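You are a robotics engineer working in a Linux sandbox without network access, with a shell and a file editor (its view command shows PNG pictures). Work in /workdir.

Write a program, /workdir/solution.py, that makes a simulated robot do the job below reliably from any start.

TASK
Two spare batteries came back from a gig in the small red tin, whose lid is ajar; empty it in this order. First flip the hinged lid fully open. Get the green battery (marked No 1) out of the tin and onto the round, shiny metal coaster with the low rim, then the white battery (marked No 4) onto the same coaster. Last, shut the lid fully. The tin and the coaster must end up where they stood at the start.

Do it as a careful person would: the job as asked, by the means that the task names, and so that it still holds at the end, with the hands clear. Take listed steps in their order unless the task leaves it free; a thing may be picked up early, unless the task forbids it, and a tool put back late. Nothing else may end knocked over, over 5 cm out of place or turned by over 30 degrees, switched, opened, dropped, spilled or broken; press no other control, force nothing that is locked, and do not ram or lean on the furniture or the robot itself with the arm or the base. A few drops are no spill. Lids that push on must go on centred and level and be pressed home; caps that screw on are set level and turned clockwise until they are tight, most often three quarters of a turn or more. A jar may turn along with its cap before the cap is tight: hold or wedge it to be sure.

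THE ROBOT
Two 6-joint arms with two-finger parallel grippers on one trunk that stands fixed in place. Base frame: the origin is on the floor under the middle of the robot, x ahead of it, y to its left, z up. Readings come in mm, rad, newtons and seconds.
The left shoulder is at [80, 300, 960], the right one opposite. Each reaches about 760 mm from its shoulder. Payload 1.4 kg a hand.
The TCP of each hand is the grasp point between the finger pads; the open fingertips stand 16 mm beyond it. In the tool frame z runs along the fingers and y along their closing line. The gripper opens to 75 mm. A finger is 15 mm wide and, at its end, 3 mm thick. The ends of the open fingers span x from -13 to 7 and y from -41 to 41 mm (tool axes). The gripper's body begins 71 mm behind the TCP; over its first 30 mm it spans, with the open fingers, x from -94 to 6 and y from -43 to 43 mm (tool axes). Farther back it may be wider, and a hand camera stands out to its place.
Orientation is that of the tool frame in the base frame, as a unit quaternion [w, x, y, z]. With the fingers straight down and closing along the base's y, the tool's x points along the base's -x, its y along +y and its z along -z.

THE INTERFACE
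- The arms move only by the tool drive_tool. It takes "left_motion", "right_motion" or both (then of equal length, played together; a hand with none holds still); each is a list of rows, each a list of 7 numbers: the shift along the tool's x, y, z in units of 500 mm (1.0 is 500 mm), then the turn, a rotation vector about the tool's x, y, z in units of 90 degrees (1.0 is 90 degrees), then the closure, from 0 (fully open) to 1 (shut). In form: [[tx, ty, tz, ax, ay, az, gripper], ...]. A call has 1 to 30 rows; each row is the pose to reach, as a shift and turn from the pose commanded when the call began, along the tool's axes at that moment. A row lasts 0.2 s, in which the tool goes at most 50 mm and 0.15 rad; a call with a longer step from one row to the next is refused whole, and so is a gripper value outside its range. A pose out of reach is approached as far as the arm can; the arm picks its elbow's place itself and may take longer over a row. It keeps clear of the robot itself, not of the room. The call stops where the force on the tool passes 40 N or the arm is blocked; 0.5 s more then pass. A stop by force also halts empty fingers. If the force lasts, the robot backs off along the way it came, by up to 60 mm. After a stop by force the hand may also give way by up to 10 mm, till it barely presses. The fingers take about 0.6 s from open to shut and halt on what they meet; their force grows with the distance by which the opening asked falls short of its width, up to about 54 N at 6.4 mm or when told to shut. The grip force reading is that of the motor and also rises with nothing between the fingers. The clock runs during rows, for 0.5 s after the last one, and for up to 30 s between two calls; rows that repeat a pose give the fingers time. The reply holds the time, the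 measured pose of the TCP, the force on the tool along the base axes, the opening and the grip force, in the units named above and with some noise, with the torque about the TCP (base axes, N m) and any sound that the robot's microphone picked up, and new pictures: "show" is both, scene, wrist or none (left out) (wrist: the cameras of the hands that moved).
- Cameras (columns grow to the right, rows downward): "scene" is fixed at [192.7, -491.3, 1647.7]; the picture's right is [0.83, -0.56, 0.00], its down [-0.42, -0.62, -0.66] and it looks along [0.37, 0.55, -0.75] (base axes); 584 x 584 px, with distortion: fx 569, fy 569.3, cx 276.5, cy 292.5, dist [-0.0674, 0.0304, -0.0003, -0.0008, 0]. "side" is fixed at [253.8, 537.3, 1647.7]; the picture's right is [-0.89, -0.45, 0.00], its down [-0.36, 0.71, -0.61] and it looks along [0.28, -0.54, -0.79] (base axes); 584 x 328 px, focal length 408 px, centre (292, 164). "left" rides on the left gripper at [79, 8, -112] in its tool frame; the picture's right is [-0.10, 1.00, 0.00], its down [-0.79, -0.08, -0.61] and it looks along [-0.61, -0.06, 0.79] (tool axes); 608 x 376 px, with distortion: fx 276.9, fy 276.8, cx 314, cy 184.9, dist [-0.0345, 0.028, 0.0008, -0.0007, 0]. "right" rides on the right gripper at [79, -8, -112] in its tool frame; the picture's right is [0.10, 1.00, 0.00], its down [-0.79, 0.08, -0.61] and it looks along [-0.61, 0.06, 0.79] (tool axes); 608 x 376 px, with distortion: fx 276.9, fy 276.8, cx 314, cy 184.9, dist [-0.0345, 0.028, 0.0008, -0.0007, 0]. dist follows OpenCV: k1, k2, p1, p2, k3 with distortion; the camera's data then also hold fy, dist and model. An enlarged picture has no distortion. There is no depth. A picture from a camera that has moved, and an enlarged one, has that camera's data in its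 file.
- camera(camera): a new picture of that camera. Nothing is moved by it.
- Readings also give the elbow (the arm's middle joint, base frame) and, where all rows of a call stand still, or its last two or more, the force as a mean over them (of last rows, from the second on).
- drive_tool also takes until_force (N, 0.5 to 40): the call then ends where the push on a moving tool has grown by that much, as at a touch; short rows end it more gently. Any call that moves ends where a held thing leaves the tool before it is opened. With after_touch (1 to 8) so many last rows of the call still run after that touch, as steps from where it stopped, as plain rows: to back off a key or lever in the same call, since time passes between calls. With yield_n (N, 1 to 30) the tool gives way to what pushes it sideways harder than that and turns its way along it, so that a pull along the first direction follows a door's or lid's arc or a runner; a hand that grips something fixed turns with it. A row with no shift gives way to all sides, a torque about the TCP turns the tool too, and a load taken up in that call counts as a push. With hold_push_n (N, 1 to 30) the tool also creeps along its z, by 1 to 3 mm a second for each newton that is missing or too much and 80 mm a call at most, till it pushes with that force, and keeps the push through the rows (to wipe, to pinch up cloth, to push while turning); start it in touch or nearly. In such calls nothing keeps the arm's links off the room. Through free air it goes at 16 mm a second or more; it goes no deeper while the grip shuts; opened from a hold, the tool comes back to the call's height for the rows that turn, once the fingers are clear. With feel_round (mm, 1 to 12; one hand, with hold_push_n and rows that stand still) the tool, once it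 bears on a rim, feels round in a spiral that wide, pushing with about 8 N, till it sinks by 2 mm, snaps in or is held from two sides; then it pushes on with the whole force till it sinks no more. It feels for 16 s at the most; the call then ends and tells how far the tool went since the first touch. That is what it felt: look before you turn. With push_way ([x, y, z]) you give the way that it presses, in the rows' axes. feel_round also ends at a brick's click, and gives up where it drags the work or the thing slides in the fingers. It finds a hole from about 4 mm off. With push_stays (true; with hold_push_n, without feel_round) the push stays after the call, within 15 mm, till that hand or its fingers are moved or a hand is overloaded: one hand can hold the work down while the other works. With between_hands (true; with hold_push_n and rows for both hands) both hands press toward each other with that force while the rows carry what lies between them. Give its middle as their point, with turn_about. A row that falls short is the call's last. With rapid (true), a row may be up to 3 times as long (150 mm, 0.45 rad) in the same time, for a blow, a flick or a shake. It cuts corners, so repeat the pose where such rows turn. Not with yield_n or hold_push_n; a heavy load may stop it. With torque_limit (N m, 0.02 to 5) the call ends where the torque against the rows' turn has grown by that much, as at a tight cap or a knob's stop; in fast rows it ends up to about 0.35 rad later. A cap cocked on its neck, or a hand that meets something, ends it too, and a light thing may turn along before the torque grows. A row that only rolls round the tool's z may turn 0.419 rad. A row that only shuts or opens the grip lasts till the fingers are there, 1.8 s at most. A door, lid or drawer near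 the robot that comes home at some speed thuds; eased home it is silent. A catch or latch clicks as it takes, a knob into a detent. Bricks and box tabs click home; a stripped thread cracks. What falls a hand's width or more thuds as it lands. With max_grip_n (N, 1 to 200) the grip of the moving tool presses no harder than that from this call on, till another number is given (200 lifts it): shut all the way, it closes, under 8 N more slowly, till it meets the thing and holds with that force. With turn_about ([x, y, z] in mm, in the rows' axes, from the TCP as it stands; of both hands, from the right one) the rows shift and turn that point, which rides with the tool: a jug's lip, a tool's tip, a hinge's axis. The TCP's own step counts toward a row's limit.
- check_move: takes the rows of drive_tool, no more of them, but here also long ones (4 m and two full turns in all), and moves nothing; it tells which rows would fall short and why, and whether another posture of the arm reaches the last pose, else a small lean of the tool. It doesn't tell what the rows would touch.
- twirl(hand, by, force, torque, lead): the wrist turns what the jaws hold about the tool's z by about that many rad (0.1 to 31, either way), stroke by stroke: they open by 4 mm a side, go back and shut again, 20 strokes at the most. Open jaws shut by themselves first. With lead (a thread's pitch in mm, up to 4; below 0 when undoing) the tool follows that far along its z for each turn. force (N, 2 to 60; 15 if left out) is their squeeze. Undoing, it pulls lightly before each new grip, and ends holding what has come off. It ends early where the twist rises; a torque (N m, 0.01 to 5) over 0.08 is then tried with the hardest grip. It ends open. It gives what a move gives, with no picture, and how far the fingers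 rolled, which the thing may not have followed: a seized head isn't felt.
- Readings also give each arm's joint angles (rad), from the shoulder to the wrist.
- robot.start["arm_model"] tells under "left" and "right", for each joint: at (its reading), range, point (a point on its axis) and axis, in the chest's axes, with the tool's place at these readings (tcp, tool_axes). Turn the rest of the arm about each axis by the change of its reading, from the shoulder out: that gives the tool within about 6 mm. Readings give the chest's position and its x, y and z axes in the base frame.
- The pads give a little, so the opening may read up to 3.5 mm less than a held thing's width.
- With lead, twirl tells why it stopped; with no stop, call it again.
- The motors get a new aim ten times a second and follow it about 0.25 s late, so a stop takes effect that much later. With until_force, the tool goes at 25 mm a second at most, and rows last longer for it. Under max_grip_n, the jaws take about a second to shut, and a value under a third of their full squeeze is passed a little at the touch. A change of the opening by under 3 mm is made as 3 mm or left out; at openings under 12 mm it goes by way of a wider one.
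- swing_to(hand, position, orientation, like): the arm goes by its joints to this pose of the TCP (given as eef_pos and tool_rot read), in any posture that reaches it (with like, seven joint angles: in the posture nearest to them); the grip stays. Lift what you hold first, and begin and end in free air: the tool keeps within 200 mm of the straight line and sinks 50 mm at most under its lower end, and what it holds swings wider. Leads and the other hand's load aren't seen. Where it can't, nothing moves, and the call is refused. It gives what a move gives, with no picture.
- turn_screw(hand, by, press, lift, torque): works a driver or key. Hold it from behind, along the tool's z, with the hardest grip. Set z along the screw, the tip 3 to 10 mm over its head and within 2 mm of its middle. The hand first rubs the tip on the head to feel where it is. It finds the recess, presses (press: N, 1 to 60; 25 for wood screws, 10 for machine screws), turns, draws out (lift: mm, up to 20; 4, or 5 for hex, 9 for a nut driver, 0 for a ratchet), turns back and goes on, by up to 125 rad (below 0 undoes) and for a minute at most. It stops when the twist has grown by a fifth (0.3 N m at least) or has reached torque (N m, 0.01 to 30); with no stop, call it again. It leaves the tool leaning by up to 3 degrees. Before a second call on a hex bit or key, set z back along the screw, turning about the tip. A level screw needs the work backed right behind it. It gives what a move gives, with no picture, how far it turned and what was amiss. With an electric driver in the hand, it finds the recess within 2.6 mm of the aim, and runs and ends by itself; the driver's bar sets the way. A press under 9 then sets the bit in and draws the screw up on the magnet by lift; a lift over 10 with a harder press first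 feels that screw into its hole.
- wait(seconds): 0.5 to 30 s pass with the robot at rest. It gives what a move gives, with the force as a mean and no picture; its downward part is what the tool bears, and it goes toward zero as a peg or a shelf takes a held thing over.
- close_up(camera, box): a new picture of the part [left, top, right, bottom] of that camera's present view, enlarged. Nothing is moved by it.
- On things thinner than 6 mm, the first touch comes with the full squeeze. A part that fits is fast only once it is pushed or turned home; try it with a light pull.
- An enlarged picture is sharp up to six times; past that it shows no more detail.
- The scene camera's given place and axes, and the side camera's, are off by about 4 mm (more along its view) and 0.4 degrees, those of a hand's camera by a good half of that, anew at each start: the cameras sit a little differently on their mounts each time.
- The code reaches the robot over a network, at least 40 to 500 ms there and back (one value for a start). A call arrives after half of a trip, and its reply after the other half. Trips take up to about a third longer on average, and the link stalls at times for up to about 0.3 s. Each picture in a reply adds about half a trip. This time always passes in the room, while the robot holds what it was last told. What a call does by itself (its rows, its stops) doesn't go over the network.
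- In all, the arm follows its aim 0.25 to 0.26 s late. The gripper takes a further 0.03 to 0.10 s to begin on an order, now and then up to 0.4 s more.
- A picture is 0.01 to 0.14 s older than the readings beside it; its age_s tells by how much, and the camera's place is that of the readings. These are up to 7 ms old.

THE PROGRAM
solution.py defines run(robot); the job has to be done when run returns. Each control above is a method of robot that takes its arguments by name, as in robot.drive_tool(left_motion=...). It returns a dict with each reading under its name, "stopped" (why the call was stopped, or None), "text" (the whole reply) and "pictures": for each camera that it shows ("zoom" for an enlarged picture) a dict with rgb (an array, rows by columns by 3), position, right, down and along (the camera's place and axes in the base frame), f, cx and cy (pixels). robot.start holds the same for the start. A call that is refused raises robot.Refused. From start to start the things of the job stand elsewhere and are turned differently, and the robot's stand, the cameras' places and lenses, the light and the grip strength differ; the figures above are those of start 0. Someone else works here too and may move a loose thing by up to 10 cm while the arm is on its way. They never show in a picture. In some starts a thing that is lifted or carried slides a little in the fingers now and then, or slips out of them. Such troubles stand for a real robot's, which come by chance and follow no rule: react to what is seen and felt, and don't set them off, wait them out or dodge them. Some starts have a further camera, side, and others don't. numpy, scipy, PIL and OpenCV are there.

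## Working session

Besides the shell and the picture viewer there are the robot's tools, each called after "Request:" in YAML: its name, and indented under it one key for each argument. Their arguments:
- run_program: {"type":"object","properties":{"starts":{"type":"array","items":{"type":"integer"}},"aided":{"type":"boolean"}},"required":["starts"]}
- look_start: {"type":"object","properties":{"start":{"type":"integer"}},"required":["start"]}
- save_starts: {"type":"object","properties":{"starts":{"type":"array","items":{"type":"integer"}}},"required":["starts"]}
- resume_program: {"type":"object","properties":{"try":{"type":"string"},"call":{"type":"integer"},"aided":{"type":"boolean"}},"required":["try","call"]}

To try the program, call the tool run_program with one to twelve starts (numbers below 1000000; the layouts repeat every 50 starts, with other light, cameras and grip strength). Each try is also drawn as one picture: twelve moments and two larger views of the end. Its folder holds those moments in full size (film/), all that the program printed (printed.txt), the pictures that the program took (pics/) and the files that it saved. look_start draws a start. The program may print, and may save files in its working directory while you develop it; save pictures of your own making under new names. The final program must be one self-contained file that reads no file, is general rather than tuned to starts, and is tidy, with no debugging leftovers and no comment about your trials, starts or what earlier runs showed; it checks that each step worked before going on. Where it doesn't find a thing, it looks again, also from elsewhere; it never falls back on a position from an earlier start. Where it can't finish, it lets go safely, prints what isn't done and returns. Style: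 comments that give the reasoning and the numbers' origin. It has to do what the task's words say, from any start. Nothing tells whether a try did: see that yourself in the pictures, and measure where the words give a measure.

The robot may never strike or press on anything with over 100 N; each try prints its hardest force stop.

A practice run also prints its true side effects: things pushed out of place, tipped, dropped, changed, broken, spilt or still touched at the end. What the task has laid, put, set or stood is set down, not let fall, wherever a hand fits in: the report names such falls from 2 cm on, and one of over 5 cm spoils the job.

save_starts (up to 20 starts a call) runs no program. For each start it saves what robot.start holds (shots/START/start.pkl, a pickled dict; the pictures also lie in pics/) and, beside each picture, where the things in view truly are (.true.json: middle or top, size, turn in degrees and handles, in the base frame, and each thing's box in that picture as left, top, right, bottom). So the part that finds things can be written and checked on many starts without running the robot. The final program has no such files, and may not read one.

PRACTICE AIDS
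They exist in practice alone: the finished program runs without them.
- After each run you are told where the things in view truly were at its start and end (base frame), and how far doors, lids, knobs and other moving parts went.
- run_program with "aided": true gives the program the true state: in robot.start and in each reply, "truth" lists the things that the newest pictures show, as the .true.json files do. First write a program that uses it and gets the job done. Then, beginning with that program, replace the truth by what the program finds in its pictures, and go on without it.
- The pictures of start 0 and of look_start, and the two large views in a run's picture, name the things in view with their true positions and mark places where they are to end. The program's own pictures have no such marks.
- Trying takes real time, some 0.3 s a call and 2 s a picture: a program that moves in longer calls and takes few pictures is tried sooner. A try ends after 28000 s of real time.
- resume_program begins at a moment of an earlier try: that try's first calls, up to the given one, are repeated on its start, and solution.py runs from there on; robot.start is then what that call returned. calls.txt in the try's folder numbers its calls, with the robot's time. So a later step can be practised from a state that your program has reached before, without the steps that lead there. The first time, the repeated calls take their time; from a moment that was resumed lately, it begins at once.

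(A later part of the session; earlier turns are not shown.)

```bash
cd /workdir; wc -l dev/p*.py; cat dev/p5*.py
```

```text
  403 dev/p1.py
  412 dev/p2.py
  415 dev/p3.py
  111 dev/p4.py
  487 dev/p5.py
 1828 total

# ------------------------------------------------------------------------------ the job

THINGS = {"tin": (TIN, tin_candidates), "coaster": (COASTER, coaster_candidates)}
ROUNDS = 20                                 # for each step; a relay and its check alone take three


class Job:
    def __init__(self, robot):
        self.robot = robot
        self.arms = {hand: Arm(robot, hand) for hand in SIDE}
        self.active = self.arms["left"]         # the arm that moved last
        self.fixed_cameras = [camera for camera in ("scene", "side") if camera in robot.start["pictures"]]
        self.estimate = Estimate.initial()
        self.batteries = {}                     # where each colour was last seen or laid
        self.lid_guesses = [LID_AJAR]
        self.eye, self.shunned = None, []       # where the last look was taken from, and those that didn't help
        self.load = None                        # the colour in hand, its grip, and the grip for the coaster
        self.regrip = False                     # the battery in hand wouldn't land, so it is to be taken anew
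        self.shoves_left = dict.fromkeys(THINGS, 9)      # 10 cm take three, and so do 50 degrees

    @property
    def x(self):
        return self.estimate.x

    def obstacles(self):
        return obstacles(self.x, self.batteries.values())

    def others(self, colour):
        return [battery for other, battery in self.batteries.items() if other != colour]

    def middle(self, thing):
        return np.r_[self.x[TIN], self.x[DESK] + 25] if thing == "tin" else coaster_centre(self.x) + COASTER_TOP * UP

    # ---- moving

    def take_over(self, arm):
        """Only one arm is over the desk at a time. On its first call it rises and checks its camera."""
        if arm is not self.active:
            self.park(self.active)
        self.active = arm
        if not arm.raised:
            views = [self.view(arm.hand, self.robot.start["pictures"][arm.hand])]
            arm.rise_to_home()
            arm.mount = calibrate_mount(arm.hand, views + [self.picture(arm.hand)])
        elif not arm.anchored:
            self.park(arm)
            arm.anchor()

    def travel(self, arm, q, room=15.0):
        via = plan_route(self.x, arm.hand, arm.q, q, max(arm.width, 0), self.obstacles(), arm.held, room)
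        arm.follow(via[1:], CARRYING if arm.held else FAST)

    def park(self, arm):
        if arm.raised and norm(arm.miss(arm.home)) > 25:
            self.travel(arm, arm.home, 25.0)

    def home_in(self, arm, place, relative, rise=0.0):
        """Take the hand to `rise` mm over a pose given in a place's frame, and correct it by sight.

        Returns the joint readings for the pose itself.
        """
        def goal():
            return joints_for(self.x, arm.hand, frame_of(self.x, place) @ relative)

        self.travel(arm, lifted(arm.hand, goal(), rise), 12.0 if arm.held else 15.0)
        for _ in range(3):
            # From this low the coaster's rim is a thin ellipse, half of it hidden: less of it has to fit.
            if place in THINGS and not self.confirm(place, arm.hand, 0.55 if place == "tin" else 0.45):
                raise Mishap(f"the {place} is not where it was")
            q = lifted(arm.hand, goal(), rise)
            off = norm(arm.miss(q)[:2])
            arm.settle(q, 8.0 if rise else 3.0)
            if off < 2.5:
                break
        return goal()

    # ---- looking

    def view(self, camera, picture):
        if camera in self.fixed_cameras:
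            given = pose(np.stack([picture[axis] for axis in ("right", "down", "along")], 1), picture["position"])
            return View(camera, picture, lambda x: nudge(x[ERRORS[camera]], given[:3, 3]) @ given)
        arm = self.arms[camera]
        q, mount = arm.q, arm.mount
        view = View(camera, picture, lambda x: true_pose(x, camera, q) @ mount)
        parts = [*finger_slices(arm.width).reshape(2, -1, 3), corners(*BODY)] + ([arm.held.hull()] if arm.held else [])
        return view.without(carry(inv(mount), part) for part in parts)

    def picture(self, camera):
        return self.view(camera, self.robot.camera(camera=camera)["pictures"][camera])

    def close_up(self, camera, point, radius):
        """An enlarged picture of what lies within the radius of a point."""
        whole = self.view(camera, self.robot.start["pictures"][camera])      # only for its geometry
        size = np.array(whole.free.shape[::-1])
        half = size * np.clip(radius * whole.scale(self.x, point) / size[1], 1 / 12, 1 / 2)
        centre = np.clip(whole.project(self.x, point[None])[0], half, size - half)
        box = [int(edge) for edge in (*(centre - half), *(centre + half))]
        return self.view(camera, self.robot.close_up(camera=camera, box=box)["pictures"]["zoom"])

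    def fit(self, thing, view, prior, any_yaw=False):
        if view.camera in SIDE:
            prior = prior.loosened(ERRORS[view.camera], ARM_DRIFT)
        if thing == "coaster":
            hulls = [carry(inv(view.place(self.x)), battery.hull()) for battery in self.batteries.values()]
            fitted, quality = fit_coaster(view.without(hulls), prior)
        else:
            # The tin is not quite its model, so each side of it tells slightly different angles.
            prior = prior.loosened([YAW, LID], deg([0.2, 0.5]))
            yaws = prior.x[YAW] + deg(np.arange(0, 360, 15) if any_yaw else [0])
            fitted, quality = fit_tin(view, prior, yaws, self.lid_guesses)
        return fitted, quality, prior.surprise(fitted)

    def adopt(self, fitted):
        """Take over a new estimate; the batteries go along with what they lie on."""
        for colour, battery in self.batteries.items():
            place = place_of(self.x, battery.centre)
            self.batteries[colour] = battery.moved(frame_of(fitted.x, place) @ inv(frame_of(self.x, place)))
        self.estimate = fitted

    def confirm(self, thing, camera, least=0.7):
        """Refine the estimate with a close-up and return it. None if the thing is not where it was."""
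        view = self.close_up(camera, self.middle(thing), 75)
        fitted, quality, surprise = self.fit(thing, view, self.estimate)
        if quality < least or surprise > 6:
            return None
        self.adopt(fitted)
        if thing == "tin":
            self.lid_guesses = [self.x[LID]]
        return view

    def overviews(self):
        """Sets of pictures to search in: first those to be had without moving, then the hands' from over the desk."""
        yield map(self.picture, self.fixed_cameras + [self.active.hand] * self.active.raised)
        for ahead, hand in itertools.product((540, 660), SIDE):
            self.go_look(self.arms[hand], np.array([ahead, 60 * SIDE[hand], self.x[DESK]]), 110)
            yield [self.picture(hand)]

    def search(self, thing):
        """Find a thing with no regard to where it was."""
        index, candidates = THINGS[thing]
        unknown = self.estimate.loosened(index, [100, 100])
        if thing == "tin":
            unknown = unknown.loosened([YAW, LID], [1, 1])
        for views in self.overviews():
            best = None, 0.72                   # other round things fit the coaster's rim by up to 0.7
            for view, place in ((view, place) for view in views for _, place in candidates(view, self.x)):
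                close = self.close_up(view.camera, np.r_[place, self.x[DESK] + 15], 90)
                fit = self.fit(thing, close, unknown.with_values(index, place), any_yaw=True)
                best = max(best, fit, key=lambda fit: fit[1])
                if best[1] > 0.9:
                    break
            if best[0]:
                return self.adopt(best[0])
        raise Mishap(f"the {thing} was not found")

    def go_look(self, arm, target, room):
        self.take_over(arm)
        cost, T = plan_look(self.x, arm.hand, arm.q, target, self.obstacles(), room, self.shunned)
        if np.isfinite(cost):
            if not arm.held:
                arm.closure = 0.0
            self.travel(arm, joints_for(self.x, arm.hand, T), room)
            self.eye = (T @ arm.mount)[:3, 3]

    def inspect(self, thing, arm):
        """Measure a thing with a hand's camera and return the picture. If it isn't there, search for it."""
        if not arm.calibrated and thing == "coaster":
            self.inspect("tin", arm)            # its outline tells far more than a circle does
        # Till the arm's error is known, the hand may be 25 mm from where it seems to be.
        self.go_look(arm, self.middle(thing), 20 if arm.calibrated else 45)
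        view = self.confirm(thing, arm.hand, 0.6 if thing == "tin" else 0.7)      # glare blurs the lid's edges
        if not view:
            # Either the thing has moved, or the arm's error is not what it seemed.
            self.estimate = self.estimate.loosened(ERRORS[arm.hand], ARM_SPREAD / 3)
            self.search(thing)
            raise Mishap(f"the {thing} was not seen where it was expected")
        arm.calibrated = True
        return view

    def spot(self, colour, view, places, around, radius):
        """Whether the picture shows the battery lying at one of these places. If so, it is noted there."""
        battery, score = find_battery(view, self.x, colour, around, radius, self.batteries.get(colour))
        if score < LEAST_SCORE[colour] or place_of(self.x, battery.centre) not in places:
            return False
        self.batteries[colour] = battery
        return True

    def last_place(self, colour):
        return place_of(self.x, self.batteries[colour].centre) if colour in self.batteries else "tin"

    def examine(self, thing, arm, wanted=None):
        """Measure the tin or the coaster and the batteries that lie there. Returns their colours."""
        view = self.inspect(thing, arm)
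        colours = [colour for colour in PAINT if colour == wanted or self.last_place(colour) == thing]
        return [colour for colour in colours if self.spot(colour, view, [thing], self.middle(thing), 35)]

    def spot_on_mat(self, colour, arm, around):
        self.go_look(arm, around, 30)
        for thing in THINGS:                    # whichever is in sight tells where the camera is
            self.confirm(thing, arm.hand)
        return self.spot(colour, self.close_up(arm.hand, around, 80), ["mat"], around, 55)

    def locate(self, colour, arm):
        """Measure a battery: where it should be, else wherever it has got to."""
        expected = self.last_place(colour)
        if expected == "mat":
            self.inspect("tin", arm)            # it stands close by, and emptying it may have shifted it
            if self.spot_on_mat(colour, arm, self.batteries[colour].centre):
                return
        for thing in sorted(THINGS, key=lambda thing: thing != expected):
            if colour in self.examine(thing, arm, colour):
                return
        between = np.r_[(self.x[TIN] + self.x[COASTER]) / 2, self.x[DESK]]
        for view in itertools.chain.from_iterable(self.overviews()):
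            if view.camera in self.fixed_cameras:
                view = self.close_up(view.camera, between, 220)
            # On the coaster it needn't be measured closely, and its glare may well have hidden it from the hand.
            if self.spot(colour, view, ["mat", "coaster"], between, 220):
                if self.last_place(colour) == "coaster" or self.spot_on_mat(colour, arm, self.batteries[colour].centre):
                    return
        raise Mishap(f"the {colour} battery was not found")

    def survey(self):
        for thing in THINGS:
            self.search(thing)
            for camera in self.fixed_cameras:
                self.confirm(thing, camera)
        self.estimate = self.estimate.with_first_places()
        return True

    # ---- keeping the tin and the coaster in their places

    def astray(self, thing):
        """Whether it is further from its first place than handling explains. Batteries on it make a push a risk."""
        loaded = any(self.last_place(colour) == thing for colour in self.batteries)
        return norm(way_back(self.x, thing)) > (20 if loaded else 10) or turn_back(self.x, thing) != 0

    def put_back(self, thing):
        """True once the thing stands in its first place, or can't be got there; otherwise it gets a push toward it."""
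        if not self.astray(thing) or not self.shoves_left[thing]:
            return True
        cost, hand = min((plan_shove(self.x, hand, thing, self.batteries.values())[0], hand) for hand in SIDE)
        if not np.isfinite(cost):
            return True
        if self.load:
            self.lay(aside=True)
            return False
        arm = self.arms[hand]
        self.shoves_left[thing] -= 1
        self.examine(thing, arm)
        cost, path, angle = plan_shove(self.x, hand, thing, self.batteries.values())
        if not np.isfinite(cost):
            raise Mishap(f"there is no way to push the {thing}")
        path = inv(frame_of(self.x, thing)) @ path
        arm.set_opening(0.0, max_grip_n=LIGHT_GRIP)
        arm.sink_to(self.home_in(arm, thing, path[0], HOVER))
        behind, touching, end = frame_of(self.x, thing) @ path
        index, push = THINGS[thing][0], (end - touching)[:3, 3]
        self.adopt(self.estimate.with_values([*index, YAW], np.r_[self.x[index] + push[:2], self.x[YAW] + angle]))
        self.jog(thing, 8.0)
        via = joints_for(self.x, hand, np.array([touching, end]))
        arm.follow(via, GENTLE)
        # Dragging on the mat holds the soft arm back by up to 8 mm; any more is a snag, not to be forced.
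        lag = np.clip(arm.miss(via[1]) @ unit(push), 0, 8)
        arm.follow([joints_for(self.x, hand, shifted(end, lag * unit(push)))], GENTLE)
        clear = joints_for(self.x, hand, shifted(behind, push))
        arm.follow([clear, lifted(hand, clear, HOVER)], SLOW)
        self.examine(thing, arm)
        return False

    # ---- the lid

    def swing_lid(self, goal):
        """True once the lid is seen to be at the goal angle; otherwise it gets a push toward it."""
        def there():
            # A picture tells the angle to about 0.6 degrees; only the shut lid can be pressed against its stop.
            return self.x[LID] > goal - deg(1.5) if goal else self.x[LID] < deg(1)

        arm = self.active
        if not there():
            arm = self.arms[min(SIDE, key=lambda hand: plan_stroke(self.x, hand, self.batteries.values(), goal)[0])]
        self.inspect("tin", arm)
        if there():
            return True
        cost, path = plan_stroke(self.x, arm.hand, self.batteries.values(), goal)
        if not np.isfinite(cost):
            raise Mishap("there is no way to push the lid")
        path, opening = inv(tin_frame(self.x)) @ path, goal > self.x[LID]
        arm.set_opening(0.0, max_grip_n=LIGHT_GRIP)
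        self.home_in(arm, "tin", path[0])
        path, outward = tin_frame(self.x) @ path, (tin_frame(self.x) @ lid_frame(goal))[:3, 2]
        via = joints_for(self.x, arm.hand, path)
        # Unseen, the fingertip is good to about 4 mm: opening stops 5 mm short, shutting aims 6 mm further (3 N).
        end = joints_for(self.x, arm.hand, shifted(path[-5], (-5 if opening else -6) * outward))
        self.lid_guesses = np.linspace(self.x[LID], goal, 5)
        self.estimate = self.estimate.loosened([*TIN, YAW, LID], [3, 3, deg(3), 1])
        arm.follow(via[1:4], SLOW)
        arm.settle(via[3], 3.0)
        arm.follow(via[4:-5], SLOW)
        arm.follow([end], GENTLE)
        self.estimate = self.estimate.with_values(LID, goal)
        if opening:
            self.ease_lid(arm, goal, outward)
        arm.follow(via[-4:] + arm.q - via[-5], SLOW)
        return False

    def ease_lid(self, arm, goal, outward):
        """The last degrees go by sight: against the stop, a push too light to feel (under 1 N) would tip the tin."""
        for _ in range(6):
            if not self.confirm("tin", arm.hand, 0.55) or self.x[LID] > goal - deg(0.7):
                return
            # The tip is 44 mm or more from the hinge, so this push can't be too long.
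            T = shifted(true_pose(self.x, arm.hand, arm.q), 38 * (goal - self.x[LID]) * outward)
            self.estimate = self.estimate.loosened([*TIN, LID], [0.5, 0.5, deg(5)])
            arm.follow([joints_for(self.x, arm.hand, T)], SLOW)

    # ---- the batteries

    def move_battery(self, colour):
        """True once the battery is seen lying on the coaster; otherwise it is brought one leg nearer."""
        if not self.put_back("coaster"):
            return False
        if self.load:
            for thing in THINGS:                        # laying it down went wrong
                self.examine(thing, self.active)
        else:
            self.locate(colour, self.active)
            battery = self.batteries[colour]
            if on_coaster(self.x, battery.centre, -10.0):       # nearer to the edge it may tip or roll off
                return True
            if in_tin(self.x, battery.centre) and self.x[LID] < LID_OPEN - deg(10):
                self.swing_lid(LID_OPEN)
                return False
            grip, taker = plan_carry(self.x, battery, self.others(colour))
            if not grip:
                if on_coaster(self.x, battery.centre):
                    return True
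                raise Mishap(f"the {colour} battery or the coaster is out of reach")
            # The hand that does it has to see both ends of the way itself.
            self.examine("coaster", self.arms[grip.hand])
            self.locate(colour, self.arms[grip.hand])
            self.pick(colour, grip, taker)
        self.lay(aside=self.regrip)
        return False

    def pick(self, colour, grip, taker):
        arm, battery = self.arms[grip.hand], self.batteries[colour]
        cost, T, width = plan_pick(self.x, grip, battery, self.others(colour))
        if not np.isfinite(cost):
            raise Mishap(f"there is no way to take the {colour} battery")
        place = place_of(self.x, battery.centre)
        self.take_over(arm)
        arm.set_opening(width)
        q = self.home_in(arm, place, inv(frame_of(self.x, place)) @ T, HOVER)
        arm.sink_to(q)
        arm.set_opening(0.0, max_grip_n=FIRM_GRIP)
        self.jog(place)
        if not arm.holds_battery():
            closed_to = arm.width
            arm.set_opening(width)
            raise Mishap(f"the fingers closed to {closed_to:.0f} mm instead of on the {colour} battery")
        cap_ahead = np.sign(grip.battery.moved(T).axis @ battery.axis)
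        arm.held, self.load = Battery(grip.battery.centre, cap_ahead * grip.battery.axis), (colour, grip, taker)
        del self.batteries[colour]
        self.regrip = False
        arm.follow([lifted(arm.hand, q, HOVER + DROOP)], SLOW)      # or it might hook the tin's wall

    def lay(self, aside=False):
        """Lay the battery in hand on the coaster or, if told to or its grip doesn't suit that, on the mat."""
        colour, grip, taker = self.load
        arm, others = self.arms[grip.hand], self.others(colour)
        choices = [coaster_spots(self.x, grip, others), relay_spots(self.x, taker, others)]
        for spots in choices if grip is taker and not aside else choices[::-1]:
            _, T = plan_release(self.x, grip, *spots, others)
            if T is not None:
                break
        else:
            raise Mishap(f"there is no way to lay the {colour} battery down")
        place = place_of(self.x, arm.held.moved(T).centre)
        self.take_over(arm)
        q = self.home_in(arm, place, inv(frame_of(self.x, place)) @ T, HOVER)
        if not arm.holds_battery():
            raise Mishap(f"the {colour} battery slipped out of the fingers")
        # Held this loosely, a battery that has tilted in the fingers comes level as it lands.
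        arm.set_opening(0.0, max_grip_n=LOOSE_GRIP)
        self.jog(place)
        try:
            arm.sink_to(q)
        except Mishap:
            self.regrip = True
            raise
        arm.let_go()
        T = true_pose(self.x, arm.hand, q)
        self.batteries[colour] = arm.held.moved(T)
        arm.held = self.load = None
        if place == "coaster" and overhang(self.x, grip.battery.moved(T).frame()) > SLIGHT_OVERHANG:
            q = self.push_in(colour, grip, q)
        arm.follow([lifted(arm.hand, q, HOVER)], SLOW)

    def push_in(self, colour, grip, q):
        """Slide the battery just let go in over the coaster's edge, by its end.

        It doesn't roll that way, and the shut fingers need hardly reach further than they did in
        holding it. Takes and returns the joint readings that the arm is to be at.
        """
        arm = self.arms[grip.hand]
        T = true_pose(self.x, arm.hand, q)
        laid = grip.battery.moved(T).frame()
        way, push = laid[:3, 0], min(overhang(self.x, laid) + 5, grip.overlap + 4)
        end = np.r_[(laid[:3, 3] - CELL_HALF * way)[:2], self.middle("coaster")[2] + CELL_RADIUS]
        # No higher than the end's middle, or the fingers may ride up on it and tip the battery.
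        touching = shifted(T, np.minimum(end - carry(T, NOSE)[0], [np.inf, np.inf, 0]))
        behind, pushed, clear = joints_for(self.x, arm.hand, shifted(touching, np.outer([-6, push, push - 8], way)))
        arm.set_opening(BACKING_WIDTH)
        arm.follow([joints_for(self.x, arm.hand, shifted(T, -(grip.overlap + 7) * way))], GENTLE)
        arm.set_opening(0.0, max_grip_n=LIGHT_GRIP)
        arm.settle(behind, 3.0)
        self.batteries[colour] = self.batteries[colour].moved(pose(np.eye(3), push * way))
        arm.follow([pushed], GENTLE)
        arm.follow([clear], GENTLE)
        return clear

    def jog(self, place, by=2.0):
        """The tin and the coaster are light: fingers at work on them shift them by some mm and degrees."""
        if place == "tin":
            self.estimate = self.estimate.loosened([*TIN, YAW], [by, by, deg(by)])
        elif place == "coaster":
            self.estimate = self.estimate.loosened(COASTER, [by, by])

    # ---- when things go wrong

    def back_off(self):
        for arm in self.arms.values():
            if arm.held and not arm.holds_battery():
                arm.held = self.load = None
        arm = self.active
        if arm.raised and true_pose(self.x, arm.hand, arm.q)[2, 3] < self.x[DESK] + 60:
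            arm.follow([lifted(arm.hand, arm.q, 25.0)], SLOW)

    def repeat(self, step):
        """Run a step, which looks before it acts, till it sees that it is done."""
        for _ in range(ROUNDS):
            try:
                if step():
                    return
            except (Mishap, self.robot.Refused) as mishap:
                print("Trying again:", mishap)
                if self.eye is not None:
                    self.shunned.append(self.eye)
                with contextlib.suppress(Mishap, self.robot.Refused):
                    self.back_off()
        raise Failed("it went wrong too often")

    def leave(self):
        """True once nothing is in a hand and the hands are clear of the desk."""
        if self.load:
            self.lay(aside=True)
        self.park(self.active)
        return True


def run(robot):
    job = Job(robot)

    def both_on_coaster():
        return job.move_battery("green") and job.move_battery("white")

    steps = [("find the tin and the coaster", job.survey),
             ("open the lid", lambda: job.swing_lid(LID_OPEN)),
             ("lay the green battery on the coaster", lambda: job.move_battery("green")),
             ("lay the white battery on the coaster", both_on_coaster),
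             ("shut the lid", lambda: job.swing_lid(0.0) and job.put_back("tin")),
             ("see that both batteries still lie on the coaster", both_on_coaster)]
    try:
        while steps:
            job.repeat(steps[0][1])
            print("Done:", steps.pop(0)[0])
        for thing in filter(job.astray, THINGS):
            print(f"Not done: putting the {thing} back in its place")
    except Failed as reason:
        print(f"Stopped, as {reason}. Not done:", "; ".join(name for name, _ in steps))
    try:
        job.repeat(job.leave)
    except Failed as reason:
        print(f"Not done: taking the hands clear, as {reason}.")
```

```bash
cd /workdir; cat dev/p3*.py
```

```text
# ----------------------------------------------------------------------------- planning
# Planners return true poses. Costs are in rough units: 1 is a slight drawback, 10 a risk.

def joints_for(x, hand, T):
    """The joint readings at which the tool really is at T."""
    error = x[ERRORS[hand]]
    return joints(hand, inv(nudge(error[6:], arm_base(hand))) @ T) - error[:6]


def lifted(hand, q, height):
    """The tool raised by the shoulder alone: always in reach, and near the desk it is straight up."""
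    out = norm((forward(hand, q)[..., :3, 3] - arm_base(hand))[..., :2]) - SHOULDER_OUT
    return q - np.asarray(height / out)[..., None] * np.eye(6)[1]


def bearing(hand, point):
    x, y = point[:2] - arm_base(hand)[:2]
    return np.arctan2(y, x)


def box_skin(box, step):
    """Points on a box's faces; a box thinner than a third of the step gets one layer."""
    axes = [np.linspace(a, b, int(np.ceil((b - a) / step)) + 1) if b - a > step / 3 else [(a + b) / 2]
            for a, b in box.T]
    points = np.stack(grid(*axes), 1)
    return points[np.any([np.isin(points[:, i], (axis[0], axis[-1])) for i, axis in enumerate(axes)], 0)]


TIN_WALLS = np.array([p for p in box_skin(TIN_BOX, 5.0) if (np.abs(p[:2]) == TIN_BOX[1, :2]).any()])
LID_SKIN = np.vstack([box_skin(box, 5.0) for box in LID_BOXES])


def lid_balls(x, angle):
    return with_radius(carry(tin_frame(x) @ lid_frame(angle), LID_SKIN), 0.6)


def obstacles(x, batteries=(), with_lid=True):
    """The tin and the batteries as balls. The coaster counts as a raised part of the floor."""
    balls = [with_radius(carry(tin_frame(x), TIN_WALLS), 0.5)]
    return np.vstack(balls + [lid_balls(x, x[LID])] * with_lid + [battery.balls() for battery in batteries])


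def headroom(x, T, balls, margin=0.0):
    """How high the lowest of some balls that ride on the tool is above what lies under it."""
    points = carry(T, balls[:, :3])
    return (points[..., 2] - balls[:, 3] - floor_under(x, points, margin)).min(-1)


def gap(hand, width, T, balls, held=None):
    """Least distance from the hand, and the battery that it holds, to the balls."""
    points = ((balls[:, :3] - T[..., None, :3, 3]) @ T[..., :3, :3]).astype(np.float32)
    distance = hand_distance(hand, width, points)
    if held:
        distance = np.minimum(distance, held.distance(points))
    return (distance - balls[:, 3]).min(-1)


def clearance(x, hand, width, T, balls, held=None):
    outline = np.vstack([finger_outline(width), bulk_outline(hand)] + ([held.balls()] if held else []))
    return np.minimum(gap(hand, width, T, balls, held), headroom(x, T, outline))


def squeeze(room, scale):
    """The cost of having only this much room: 10 at none, and not allowed below that."""
    return np.where(room >= 0, 10 * np.exp(-np.maximum(room, 0) / scale), np.inf)


def strain(x, hand, T):
    """The cost of nearing a joint's limit, which leaves no room to correct the pose."""
    q = joints_for(x, hand, T)
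    return 0.5 * squeeze(np.minimum(q - JOINT_LOW, JOINT_HIGH - q).min(-1), 0.12)


def cheapest(cost, slow_cost, most=600):
    """The least total and its index. The slow part is only worked out where it can matter."""
    order = np.argsort(cost)[:most]
    best = np.inf, 0
    for k in range(0, len(order), 40):
        index = order[k:k + 40]
        if cost[index[0]] >= best[0]:
            break
        total = cost[index] + slow_cost(index)
        best = min(best, (total.min(), index[total.argmin()]))
    return best


def fill_in(hand, via, step):
    """Joint angles along straight lines through the via points, one for each row of a move."""
    path = []
    for a, b in zip(via, via[1:]):
        T = forward(hand, np.linspace(a, b, 9))
        parts = inv(T[:-1]) @ T[1:]
        # 0.11 rad a row leaves room for corrections under the limit of 0.15.
        count = int(8 * max(norm(parts[:, :3, 3]).max() / step, norm(to_rotvec(parts[:, :3, :3])).max() / 0.11)) + 1
        path += list(np.linspace(a, b, count + 1)[1:])


DROOP = 20.0        # a held battery may tilt in the fingers, which brings one end this much lower


def plan_route(x, hand, start, end, width, balls, held, room):
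    """Via points for the lowest way that keeps `room` mm clear, or as much as its ends have."""
    best = -np.inf, None
    for rise, fall in sorted(itertools.product((0, 15, 35, 70, 120), repeat=2), key=sum):
        via = [start, lifted(hand, start, rise), lifted(hand, end, fall + DROOP * bool(held)), end]
        T = true_pose(x, hand, np.vstack([start, fill_in(hand, via, 10.0)]))
        free = clearance(x, hand, width, T, balls, held)
        need = np.minimum(*(free[k] - 1 + 0.25 * norm(T[:, :3, 3] - T[k, :3, 3]) for k in (0, -1)))
        best = max(best, ((free - np.minimum(need, room)).min(), via), key=lambda way: way[0])
        if best[0] >= 0:
            break
    return best[1]


def plan_look(x, hand, q, target, balls, room, shunned):
    """A pose from which the hand's camera sees the target well, past the fingers and the lid.

    The camera keeps away from the shunned places, from where looking has led nowhere before.
    """
    heading, lean, roll, distance = grid(deg(np.arange(-40, 41, 20)), deg(np.arange(0, 81, 10)),
                                         deg(np.arange(-100, 101, 25)), [190, 230, 280, 350, 420])
    R = attitude(bearing(hand, target) + heading, lean, roll)
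    mount = camera_mount(hand)
    # 18 degrees above the picture's middle: the fingers fill its lower half.
    sight = R @ (mount[:3, :3] @ [0, -np.sin(deg(18)), np.cos(deg(18))])
    eye = target - distance[:, None] * sight
    T = pose(R, eye - R @ mount[:3, 3])
    hidden = hits_box(tin_frame(x) @ lid_frame(x[LID]), LID_BOXES[0] * 1.2, target, -sight) & (x[LID] > deg(60))
    cost = (strain(x, hand, T) + 8 * (1 + sight[:, 2]) + distance / 80 + 10 * hidden
            + 0.4 * np.abs(joints_for(x, hand, T) - q).sum(1)
            + sum(4 * np.exp(-(norm(eye - place) / 50)**2) for place in shunned)
            + 0.1 * np.maximum(T[:, 0, 3] - target[0], 0))       # things stand at the back of the desk
    total, k = cheapest(cost + squeeze(headroom(x, T, finger_outline(FULL_WIDTH)) - room, 5),
                        lambda i: squeeze(clearance(x, hand, FULL_WIDTH, T[i], balls) - room, 5))
    return total, T[k]


def finger_skin():
    """Points on the last 40 mm of the shut fingers."""
    z, across, side = grid(np.arange(16, -25, -2.5), np.linspace(0, 1, 6), [-1, 1])
    flare, thick = np.interp(z, FINGER_Z, FINGER_FLARE), np.interp(z, FINGER_Z, FINGER_THICK)
    return np.stack([FINGER_EDGE + across * (flare - FINGER_EDGE), side * thick, z], 1)


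def plan_stroke(x, hand, batteries, goal):
    """Poses that turn the lid to the goal angle with the shut fingers: four to come, the stroke, four to go.

    The hand keeps its attitude while its tip follows one spot of the lid round the hinge.
    It comes and goes along its own axis: being tapered, the fingers touch nothing that way.
    """
    way = np.sign(goal - x[LID])                   # opening pushes from inside, shutting from outside
    angles = np.linspace(x[LID], goal, 2 + int(abs(goal - x[LID]) / deg(13)))
    lids = tin_frame(x) @ lid_frame(angles)
    # The spots lie at least 12 mm inside the lid's edges, so that the tip can't slip off.
    heading, lean, roll, along, lever = grid(deg(np.arange(-45, 46, 15)), deg(np.arange(10, 81, 10)),
                                             deg(np.arange(-100, 101, 25)), [-34, -17, 0, 17, 34], [44, 52])
    R = attitude(bearing(hand, x[TIN]) + heading, lean, roll)
    T = pose(R, carry(lids, np.stack([along, -lever, 0 * lever], 1)) - R @ FINGERTIP)
    keep = np.isfinite(strain(x, hand, T[[0, -1]]).max(0)) & (headroom(x, T[[0, -1]], bulk_outline(hand)).min(0) > 0)
    T, along, lever = T[:, keep], along[keep], lever[keep]

    # Back each pose off along the lid's normal till the fingers just touch the lid.
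    depth = np.zeros(T.shape[:2])
    for k, lid in enumerate(lids):
        skin = carry(inv(lid) @ T[k], finger_skin())
        for low, high in LID_BOXES:
            over = ((skin[..., :2] > low[:2] - 1.2) & (skin[..., :2] < high[:2] + 1.2)).all(-1)
            face = low[2] if way > 0 else high[2]
            depth[k] = np.maximum(depth[k], (over * way * (skin[..., 2] - face)).max(-1))
    push = way * lids[:, None, :3, 2]
    T = shifted(T, -depth[..., None] * push)
    stand_off = 4.0
    near = shifted(T, -stand_off * push)
    back = [pose(np.eye(3), [0, 0, -k]) for k in (15, 30, 50)]
    coming, going = ([near[k]] + [near[k] @ shift for shift in back] for k in (0, -1))
    path = np.array([*coming[::-1], *T, *going])
    fixed = obstacles(x, batteries, with_lid=False)

    def slow_cost(i):
        # Standing off should open a like gap; where it doesn't, the touch is a glancing one.
        loose = np.min([gap(hand, 0, near[k, i], lid_balls(x, angles[k])) for k in (0, len(angles) // 2, -1)], 0)
        outside = np.minimum(*(gap(hand, 0, path[k, i], lid_balls(x, angles[k])) for k in (0, -1)))
        free = gap(hand, 0, path[[1, 2, 3, 4, 5, -6, -5], :][:, i], fixed).min(0)
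        return squeeze(loose - 1, 2) + squeeze(free - 1, 3) + squeeze(outside - 6, 5)

    cost = (strain(x, hand, path).max(0) + squeeze(headroom(x, path, bulk_outline(hand)).min(0), 6)
            + 0.15 * depth.max(0) + 0.15 * depth[-1] + np.abs(along) / 40 + 60 / lever)
    total, k = cheapest(cost, slow_cost)
    return total, path[:, k] if np.isfinite(total) else None


def pushes(x, thing):
    """Pushes toward a thing's first place: direction, offset from its middle, length, the turn it gives, and cost.

    Pushed at one point the thing veers off in time, so a push is 40 mm at the most.
    """
    back, angle = way_back(x, thing), turn_back(x, thing)
    if not angle:                               # through the middle; it may go aslant, round the other thing
        straight, length = np.arctan2(back[1], back[0]), norm(back) / np.ceil(norm(back) / 40)
        return [(straight + slant, 0.0, length * np.cos(slant), 0.0, 8 * slant**2)
                for slant in deg([0, -25, 25, -50, 50])]
    # Square on a wall, 12 mm from its end. The tin turns like a thing that slides on its four corners.
    directions, offsets = x[YAW] + deg([0, 90, 180, 270]), -np.sign(angle) * (TIN_BOX[1, [1, 0, 1, 0]] - 12)
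    angles = -40 * offsets / (norm(TIN_BOX[1, :2])**2 + offsets**2)
    # Its middle goes about 30 mm. Away from the robot is worse, as it may get too far to be pushed back.
    astray = 30 * turn(2, directions)[:, :, 0] - back
    costs = (norm(astray) + np.maximum(astray[:, 0], 0)) / 10 - 20 * np.abs(angles)
    return list(zip(directions, offsets, [40.0] * 4, angles, costs))


def plan_shove(x, hand, thing, batteries):
    """The cost, poses and turn of sliding the coaster or the shut tin toward its first place with the shut fingers.

    The poses are: behind the thing, touching it, and at the end of the push.
    """
    rim = with_radius(coaster_centre(x) + np.vstack([circle(COASTER_RADIUS, z, 72) for z in (4, COASTER_TOP)]), 0.0)
    own, other = (obstacles(x), rim) if thing == "tin" else (rim, obstacles(x))
    riding = np.vstack([own] + [cell.balls() for cell in batteries if place_of(x, cell.centre) == thing])
    other = np.vstack([other] + [cell.balls() for cell in batteries if place_of(x, cell.centre) != thing])
    centre = frame_of(x, thing)[:3, 3]
    heading, lean, roll = grid(deg(np.arange(-60, 61, 15)), deg(np.arange(0, 65, 8)), deg(np.arange(-100, 101, 20)))
    R = attitude(bearing(hand, centre) + heading, lean, roll)
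    tips = (R @ FINGERTIP) * [1, 1, 0] + (R[:, 2] @ finger_skin().T).min(1)[:, None] * UP      # they slide on the mat

    def plan(direction, offset, length, angle, drawback):
        line = turn(2, direction)
        way, aim = line[:, 0], centre + offset * line[:, 1]
        along, across, _ = ((own[:, :3] - aim) @ line).T
        spot, flanks = own[(np.abs(across) < 4) & (along < 0)], own[np.abs(across) > 14]
        T = pose(R, aim - 85 * way - tips)
        for _ in range(10):                     # close in till the fingers touch the spot
            T = shifted(T, gap(hand, 0, T, spot)[:, None] * way)
        path = np.array([shifted(T, by * way) for by in (-8, 0, length)])

        def slow_cost(i):
            coming = gap(hand, 0, descent(x, hand, path[0, i]), riding).min(0)
            free = gap(hand, 0, path[:, i], other).min(0)
            touch = np.minimum(gap(hand, 0, T[i], flanks), gap(hand, 0, T[i], riding) + 3)
            return squeeze(coming - 2, 2) + squeeze(free - 2, 4) + 0.3 * squeeze(touch, 1)

        passing = np.vstack([own[:, :2] + part * length * way[:2] for part in (0.5, 1)])
        room = cdist(passing, other[:, :2]).min() - other[:, 3].max()
        cost = (strain(x, hand, path).max(0) + squeeze(headroom(x, T, bulk_outline(hand)), 4)
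                + drawback + squeeze(room - 3, 3))
        total, k = cheapest(cost, slow_cost)
        return total, path[:, k], angle

    return min(itertools.starmap(plan, pushes(x, thing)), key=lambda planned: planned[0])


PAD = np.array([0.0, 0.0, 10.0])        # the middle of the fingers' contact with a lying battery
RELEASE_WIDTH = 17.8                    # narrow, but the jaws may leave out a change of under 3 mm
BACKING_WIDTH = 27.0                    # the hand strays by up to 5 mm as it backs off along a battery
SLIGHT_OVERHANG = 2.0                   # an end that sticks out no more than this is left so
HOVER = 30.0                            # clears the tin's wall by 12 mm
PLAIN_BATTERY = Battery(np.zeros(3), np.eye(3)[0])      # a battery in its own frame


class Grip:
    """A way to hold a lying battery: the fingers lean out along it, with their tips on the floor.

    The battery's middle sticks out by `offset` beyond the fingers, which adds to the reach.
    """

    def __init__(self, hand, lean, offset):
        R = attitude(0.0, lean)
        self.hand = hand
        # The tool's pose in the battery's frame, and the battery in the tool's.
        self.pose = pose(R, [-offset - R[0] @ PAD, 0, -CELL_RADIUS - R[2] @ [FINGER_EDGE, 0, FINGERTIP[2]]])
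        self.battery = PLAIN_BATTERY.moved(inv(self.pose))
        # How far the fingers reach forward past the battery's near end.
        self.overlap = CELL_HALF + carry(self.pose, NOSE)[0, 0]
        # Moderate leans leave the camera most room and view; central grips hold best.
        self.cost = abs(lean - deg(30)) / deg(25) + (offset / 15)**2


GRIPS = [Grip(*entry) for entry in itertools.product(SIDE, deg([15, 25, 35, 43, 50]), (-15, -8, 0, 9, 15, 21))]


def descent(x, hand, T):
    """The poses that the tool passes on its way down to T."""
    return true_pose(x, hand, np.array([lifted(hand, joints_for(x, hand, T), rise) for rise in (0, 8, 18, HOVER)]))


def plan_pick(x, grip, battery, others):
    """The cost, tool pose and opening for taking a battery with a given grip."""
    hand, pad = grip.hand, carry(grip.pose, PAD[None])[0, 0]
    # A hand that is askew or a little aside still works: closing brings the battery into line. The more
    # askew it is, the nearer to the middle it has to grip, or one finger would pass the battery's end.
    skews = deg([7, 14, 22, 32, 43, 55])
    skews = skews[abs(pad) + 33 * skews < CELL_HALF + 9.5]
    end, skew, aside, width = grid([-1, 1], np.r_[0, skews, -skews], [0, -1.5, 1.5, -3, 3], [20.0, 24, 32, 40, 48])
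    axis = end[:, None] * battery.axis
    R = turn(2, np.arctan2(axis[:, 1], axis[:, 0]) + skew)
    T = pose(R, battery.centre + pad * (axis - R[:, :, 0]) + aside[:, None] * R[:, :, 1]) @ grip.pose
    fixed = obstacles(x)

    def slow_cost(i):
        coming = gap(hand, width[i, None], descent(x, hand, T[i]), fixed).min(0)
        # The fingers have to stay clear as they shut, too, or they might have the tin's wall between them.
        shutting = [gap(hand, between, T[i], fixed) for between in (CELL_RADIUS + width[i, None] / 2, 2 * CELL_RADIUS)]
        cost = squeeze(np.min([coming, *shutting], 0), 3)
        # Swinging into line, the battery may shove the light tin aside by a few mm.
        cost += 0.5 * squeeze(gap(hand, 2 * CELL_RADIUS, T[i], fixed, grip.battery) + 6, 2)
        # What counts is that the tips get past the batteries' widest part. They roll aside, so 2 mm of overlap can do.
        for cell in (battery, *others):
            cost += 2 * squeeze(gap(hand, width[i, None], shifted(T[i], 5 * UP), cell.balls()) + 2, 1.5)
        return cost

    cost = (grip.cost + strain(x, hand, T) + squeeze(headroom(x, T, bulk_outline(hand)), 4)
            + 12 * np.abs(skew) + np.abs(aside) / 4 + (width - 20) / 100)
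    total, k = cheapest(np.where(width * np.cos(skew) > 2 * CELL_RADIUS, cost, np.inf), slow_cost)
    return total, T[k], width[k]


def overhang(x, frames):
    """How far the near end of a battery with this frame sticks out over the coaster's edge."""
    return norm(frames[..., :2, 3] - CELL_HALF * frames[..., :2, 0] - x[COASTER]) - COASTER_RADIUS


def plan_release(x, grip, spots, spot_cost, others):
    """The cost and tool pose for laying a held battery on one of the spots (battery frames).

    Upright, the hand's camera meets the desk before the arm is at full stretch. Twisting the
    hand about the battery adds up to 70 mm of reach, but then the lower fingertip props the
    battery up, and let go it rolls till the upper fingertip stops it. Beyond about 25 degrees
    that one is too high, unless the fingers stay outside the coaster's edge and can go lower.
    """
    twists = deg([0, 12, 20, 26, 31, 35, 40, 45, 50])
    k, twist, slope = grid(np.arange(len(spots)), np.r_[twists, -twists[1:]], deg([0, -3, -6]))
    hand, T = grip.hand, spots[k] @ pose(turn(1, slope) @ turn(0, twist), np.zeros(3)) @ grip.pose
    keep = np.isfinite(strain(x, hand, T))
    T, k, twist, slope = T[keep], k[keep], twist[keep], slope[keep]
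    # The ends of the fingers; the coaster's edge may be 2.5 mm nearer to them than it seems.
    ends = finger_slices(RELEASE_WIDTH)[:, -1]
    tips = np.linspace(ends[:, :2], ends[:, 2:], 6, axis=1).reshape(2, -1, 3)
    resting = -headroom(x, T, grip.battery.balls())
    propped = np.maximum(-headroom(x, T, with_radius(tips.reshape(-1, 3), 0.0), 2.5) - resting, 0)
    roll_way = (propped * np.tan(twist))[:, None] * spots[k, :3, 1]
    T = shifted(T, (resting + propped)[:, None] * UP - roll_way)
    upper_tip = np.maximum(*(carry(T, tip)[..., 2].min(1) for tip in tips)) - floor_under(x, spots[k, :3, 3])
    upper_tip += np.minimum(propped, 2.5)       # a finger that opens against the floor kicks the hand up
    widest = np.where(overhang(x, spots[k]) > SLIGHT_OVERHANG, BACKING_WIDTH, RELEASE_WIDTH)
    fixed = obstacles(x)

    def slow_cost(i):
        cost = squeeze(gap(hand, RELEASE_WIDTH, descent(x, hand, T[i]), fixed, grip.battery).min(0), 3)
        for other in others:
            cost += squeeze(gap(hand, widest[i, None], T[i], other.balls()), 2)
        return cost

    cost = (spot_cost[k] + strain(x, hand, T) + 0.5 * squeeze(headroom(x, T, bulk_outline(hand)), 4)
            + 6 * twist**2 + 0.7 * propped + squeeze(2 * CELL_RADIUS - 2 - upper_tip, 1.5) + 18 * np.abs(slope))
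    total, best = cheapest(cost, slow_cost)
    return total, T[best] if np.isfinite(total) else None


def coaster_spots(x, grip, others):
    """Places on the coaster and their costs. The first battery takes the far side, to leave room."""
    others = [other for other in others if on_coaster(x, other.centre)]
    askew, along, across = grid(deg(np.arange(-48, 49, 8)), [0, -6, -12, -17, -26, -29, -32],
                                [0, -6, 6, -11, 11, -15, 15, -19, 19] if others else [-8, 8, -12, 12])
    R = turn(2, bearing(grip.hand, x[COASTER]) + askew)
    middle = coaster_centre(x) + (COASTER_TOP + CELL_RADIUS) * UP
    spots = pose(R, middle + along[:, None] * R[:, :, 0] + across[:, None] * R[:, :, 1])
    # An end that sticks out over the edge takes a push, for which the fingers have to get behind it.
    cost = np.minimum(0.25 * squeeze(1 - overhang(x, spots), 4), grip.overlap**2 / 60)
    cost += squeeze(COASTER_RADIUS - 6 - np.hypot(along, across), 2.5)      # or the battery would tip
    if others:
        lane = np.outer(np.linspace(4 - CELL_HALF, CELL_HALF + 10, 15), [1, 0, 0])      # with room for that push
        apart = others[0].distance(carry(spots, lane)).min(1) - CELL_RADIUS
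        cost += (across / 18)**2 + squeeze(apart - 3, 3)
    else:
        cost += (12 - np.abs(across)) / 3 + np.where(across * askew > 0, np.inf, 0)
    return spots[np.isfinite(cost)], cost[np.isfinite(cost)]


def relay_spots(x, taker, others):
    """Places on the bare mat near the tin and the coaster where a grip can take over, and their costs."""
    ahead, aside, yaw = grid(np.arange(-120, 41, 20), np.arange(-225, 226, 25), deg(np.arange(-45, 46, 15)))
    places = (x[TIN] + x[COASTER]) / 2 + np.stack([ahead, aside], 1)
    lying = [other.centre[:2] for other in others if place_of(x, other.centre) == "mat"]
    things = np.array([x[TIN], x[COASTER], x[FIRST_COASTER], *lying])
    apart = norm(places - things[:, None])
    # 90 mm leaves 10 mm past the tin's corner. The mat is only known to be there, and free, close to the
    # things on it: the desk may end right in front of them.
    keep = (apart.min(0) > 90) & (apart[:3].min(0) < 140) & (places[:, 0] > (things[:3, 0] - [45, 15, 15]).min())
    spots = pose(turn(2, yaw), np.column_stack([places, np.full(len(yaw), x[DESK] + CELL_RADIUS)]))[keep]
    takeover = spots @ taker.pose
    cost = 2 * strain(x, taker.hand, takeover) + squeeze(gap(taker.hand, 32, takeover, obstacles(x)) - 5, 12)
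    cost += apart[:2, keep].sum(0) / 150
    best = np.argsort(cost)[:80]
    return spots[best], cost[best]


def plan_carry(x, battery, others):
    """The grip to take a battery with, and the one to lay it on the coaster with.

    They differ where no one grip suits both ends; the battery then changes grips on the mat.
    Both are None where it can't be done.
    """
    picks = np.array([plan_pick(x, grip, battery, others)[0] for grip in GRIPS])
    releases = np.array([plan_release(x, grip, *coaster_spots(x, grip, others), others)[0] for grip in GRIPS])
    direct, taker = (picks + releases).argmin(), (releases + [grip.cost for grip in GRIPS]).argmin()
    # A battery that already lies on the mat is only laid there again if nothing else will do.
    detour = 1000 if place_of(x, battery.centre) == "mat" else 6
    if picks[direct] + releases[direct] < picks.min() + releases[taker] + detour:
        return GRIPS[direct], GRIPS[direct]
    if not np.isfinite(picks.min() + releases[taker]):
        return None, None
    spots = relay_spots(x, GRIPS[taker], others)
    giver = min(np.argsort(picks)[:8], key=lambda k: picks[k] + plan_release(x, GRIPS[k], *spots, others)[0])
    return GRIPS[giver], GRIPS[taker]
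```

```bash
cd /workdir; cat dev/p4*.py; cat runs/060_start712/calls.txt | sed -n 1,140p | cut -c1-110 | awk 'NR>45'
```

```text
# ------------------------------------------------------------------------------ one arm

# How far friction keeps each moving joint behind its command, as fitted to the readings.
PLAY = deg([0.17, 0.75, 0.4, 0.2, 0.4, 0.25])
# mm a row: in free air, with a battery, near things, and where a jolt would set a battery rolling.
FAST, CARRYING, SLOW, GENTLE = 30.0, 15.0, 5.0, 2.0
# N; a battery weighs 0.25 N and its can is steel. Told to hold with 1 N, the jaws keep about 6 N by their own friction.
LOOSE_GRIP, LIGHT_GRIP, FIRM_GRIP = 1, 10, 30


class Arm:
    """Moves one arm through joint readings, keeping track of the pose it was told to take."""

    def __init__(self, robot, hand):
        self.robot, self.hand = robot, hand
        self.mount = camera_mount(hand)
        self.closure, self.held = 0.0, None
        self.raised = self.anchored = self.calibrated = False
        self.read(robot.start)
        self.command = self.reading
        # Parked over the place where it starts, which is known to be free, and 130 mm above the desk.
        place = self.reading[:3, 3]
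        self.home = joints(hand, pose(attitude(bearing(hand, place), deg(25)), [place[0] + 30, place[1], 1060]))

    def read(self, reply):
        R = Rotation.from_quat(np.roll(reply[self.hand + "_tool_rot"], -1)).as_matrix()
        self.reading = pose(R, np.array(reply[self.hand + "_eef_pos"]))
        self.q, self.width = joints(self.hand, self.reading), reply[self.hand + "_width"]

    def play(self, commands, **options):
        """Run one row for each commanded pose. Returns why the arm stopped early, if it did."""
        for first in range(0, len(commands), 25):       # 25 rows stay under half a turn
            part = np.array(commands[first:first + 25])
            steps = inv(self.command) @ part
            rows = np.column_stack([steps[:, :3, 3] / 500, to_rotvec(steps[:, :3, :3]) / (np.pi / 2),
                                    np.full(len(part), self.closure)])
            reply = self.robot.drive_tool(**{self.hand + "_motion": rows.tolist()}, **options)
            self.read(reply)
            if reply["stopped"]:
                # A stop resets the command, but as the hand then gives way, it is only known to about 10 mm.
                self.command, self.anchored = self.reading, False
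                return reply["stopped"]
            self.command = part[-1]
        return None

    def anchor(self):
        """Rows only ever shift the last command; an absolute move makes it known exactly."""
        quaternion = np.roll(Rotation.from_matrix(self.command[:3, :3]).as_quat(), 1)
        self.read(self.robot.swing_to(hand=self.hand, position=self.command[:3, 3].tolist(),
                                      orientation=quaternion.tolist()))
        self.anchored = True

    def follow(self, via, step):
        """Go through the via points, leading each joint by as much as friction holds it back."""
        told = joints(self.hand, self.command)
        lead = np.clip(told - self.q, -deg(1.5), deg(1.5))
        path, last = [told], self.q
        for q in fill_in(self.hand, [self.q, *via], step):
            # A joint at rest keeps the lead that was measured; one that moves takes up its play.
            lead = lead + np.minimum(np.abs(q - last) / PLAY, 1) * (np.sign(q - last) * PLAY - lead)
            # Asked for more than the joints can do, the arm would lose track of its command.
            path.append(np.clip(q + lead, JOINT_LOW - 0.04, JOINT_HIGH + 0.04))
            last = q
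        path = [told, *fill_in(self.hand, path, 1.4 * step)]
        # Ease into the end, so that the arm has come to rest when it is read.
        ending = [path[-1] + rest * (path[-2] - path[-1]) for rest in (0.4, 0.1, 0, 0)]
        stopped = self.play(forward(self.hand, np.array(path[1:-1] + ending)))
        if stopped:
            raise Mishap(f"the {self.hand} arm {stopped}")

    def miss(self, q):
        """What is still lacking from the tool's place to that of the readings q."""
        return forward(self.hand, q)[:3, 3] - self.reading[:3, 3]

    def settle(self, q, height_tolerance):
        """Correct to 1.2 mm sideways. The shoulder sticks and slips, so height can't be had as exactly."""
        for _ in range(3):
            if norm(self.miss(q) / [1.2, 1.2, height_tolerance]) > 1:
                self.follow([q], SLOW)

    def sink_to(self, q):
        """Come down on a pose. Aiming 4 mm deeper makes sure of the touch and presses with about 2 N."""
        self.follow([lifted(self.hand, q, -4.0)], SLOW)
        if self.miss(q)[2] < -8:        # on top of a battery or a wall it would stay 12 mm or more too high
            raise Mishap(f"the {self.hand} hand came down on something")

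    def holds_battery(self):
        """The pads give by up to 3.5 mm."""
        return self.closure == 1 and 2 * CELL_RADIUS - 4 < self.width < 2 * CELL_RADIUS + 1.5

    def set_opening(self, width, **options):
        self.closure = 1 - width / FULL_WIDTH
        self.play([self.command] * 2, **options)

    def let_go(self):
        """Free a loosely held battery without a jolt. Out of a hard squeeze the jaws would kick the hand up."""
        self.play([self.reading])               # once it no longer presses, friction keeps the arm where it is
        self.set_opening(RELEASE_WIDTH)
        if self.width < RELEASE_WIDTH - 2:
            self.set_opening(RELEASE_WIDTH + 2, max_grip_n=LIGHT_GRIP)
        self.robot.wait(seconds=1.0)            # for the battery to come to rest between the fingers

    def rise_to_home(self):
        """The hands may start below the desk's edge, so straight up comes first."""
        start = self.command
        heights = np.arange(0, 1000 - start[2, 3], 20.0)
        self.play([shifted(start, height * UP) for height in heights])
        self.raised = True
        self.follow([self.home], FAST)
        self.anchor()
46 79.0 s drive_tool
47 84.7 s drive_tool
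48 84.9 s close_up
49 86.8 s drive_tool
50 88.3 s drive_tool
51 91.3 s drive_tool
52 92.8 s drive_tool
53 96.8 s drive_tool
54 100.5 s drive_tool
55 102.0 s drive_tool
56 104.0 s drive_tool
57 106.6 s drive_tool
58 110.2 s drive_tool
59 111.7 s drive_tool
60 114.4 s drive_tool
61 116.1 s wait
62 118.8 s drive_tool
63 124.1 s drive_tool
64 124.3 s close_up
65 127.0 s drive_tool
66 127.2 s close_up
67 127.5 s close_up
68 127.9 s close_up
69 135.4 s drive_tool
70 136.5 s drive_tool
71 138.4 s drive_tool
72 140.7 s drive_tool
73 141.7 s swing_to
74 141.8 s camera
75 148.0 s drive_tool
76 148.9 s drive_tool
77 149.2 s close_up
78 152.5 s drive_tool
79 152.7 s close_up
80 155.8 s drive_tool
81 156.0 s close_up
82 158.9 s drive_tool
83 159.1 s close_up
84 159.5 s close_up
85 159.9 s close_up
86 161.8 s drive_tool
87 167.5 s drive_tool
88 168.8 s drive_tool
89 170.6 s drive_tool
90 173.8 s drive_tool
91 175.8 s drive_tool
92 179.7 s drive_tool
93 184.8 s drive_tool
94 185.0 s close_up
95 187.2 s drive_tool
96 188.7 s drive_tool
97 188.9 s close_up
98 191.2 s drive_tool
99 194.4 s drive_tool
100 196.6 s drive_tool
101 197.9 s drive_tool
102 199.6 s wait
103 200.9 s drive_tool
104 206.0 s drive_tool
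105 208.5 s drive_tool
106 210.4 s drive_tool
107 214.7 s drive_tool
108 217.6 s drive_tool
109 219.6 s drive_tool
110 223.5 s drive_tool
111 223.7 s close_up
112 226.8 s drive_tool
113 227.0 s close_up
114 227.8 s camera
115 228.1 s close_up
116 231.8 s drive_tool
117 232.1 s close_up
118 232.4 s close_up
119 232.8 s close_up
120 237.4 s drive_tool
121 237.6 s close_up
122 241.3 s drive_tool
123 241.5 s close_up
124 241.9 s close_up
125 242.2 s close_up
126 246.7 s drive_tool
127 246.8 s close_up
128 250.5 s drive_tool
129 250.8 s close_up
130 251.2 s close_up
131 251.5 s close_up
132 256.0 s drive_tool
133 256.2 s close_up
134 262.2 s drive_tool
135 266.3 s drive_tool
136 266.5 s close_up
137 266.8 s close_up
138 267.2 s close_up
139 271.5 s drive_tool
140 271.6 s close_up
```

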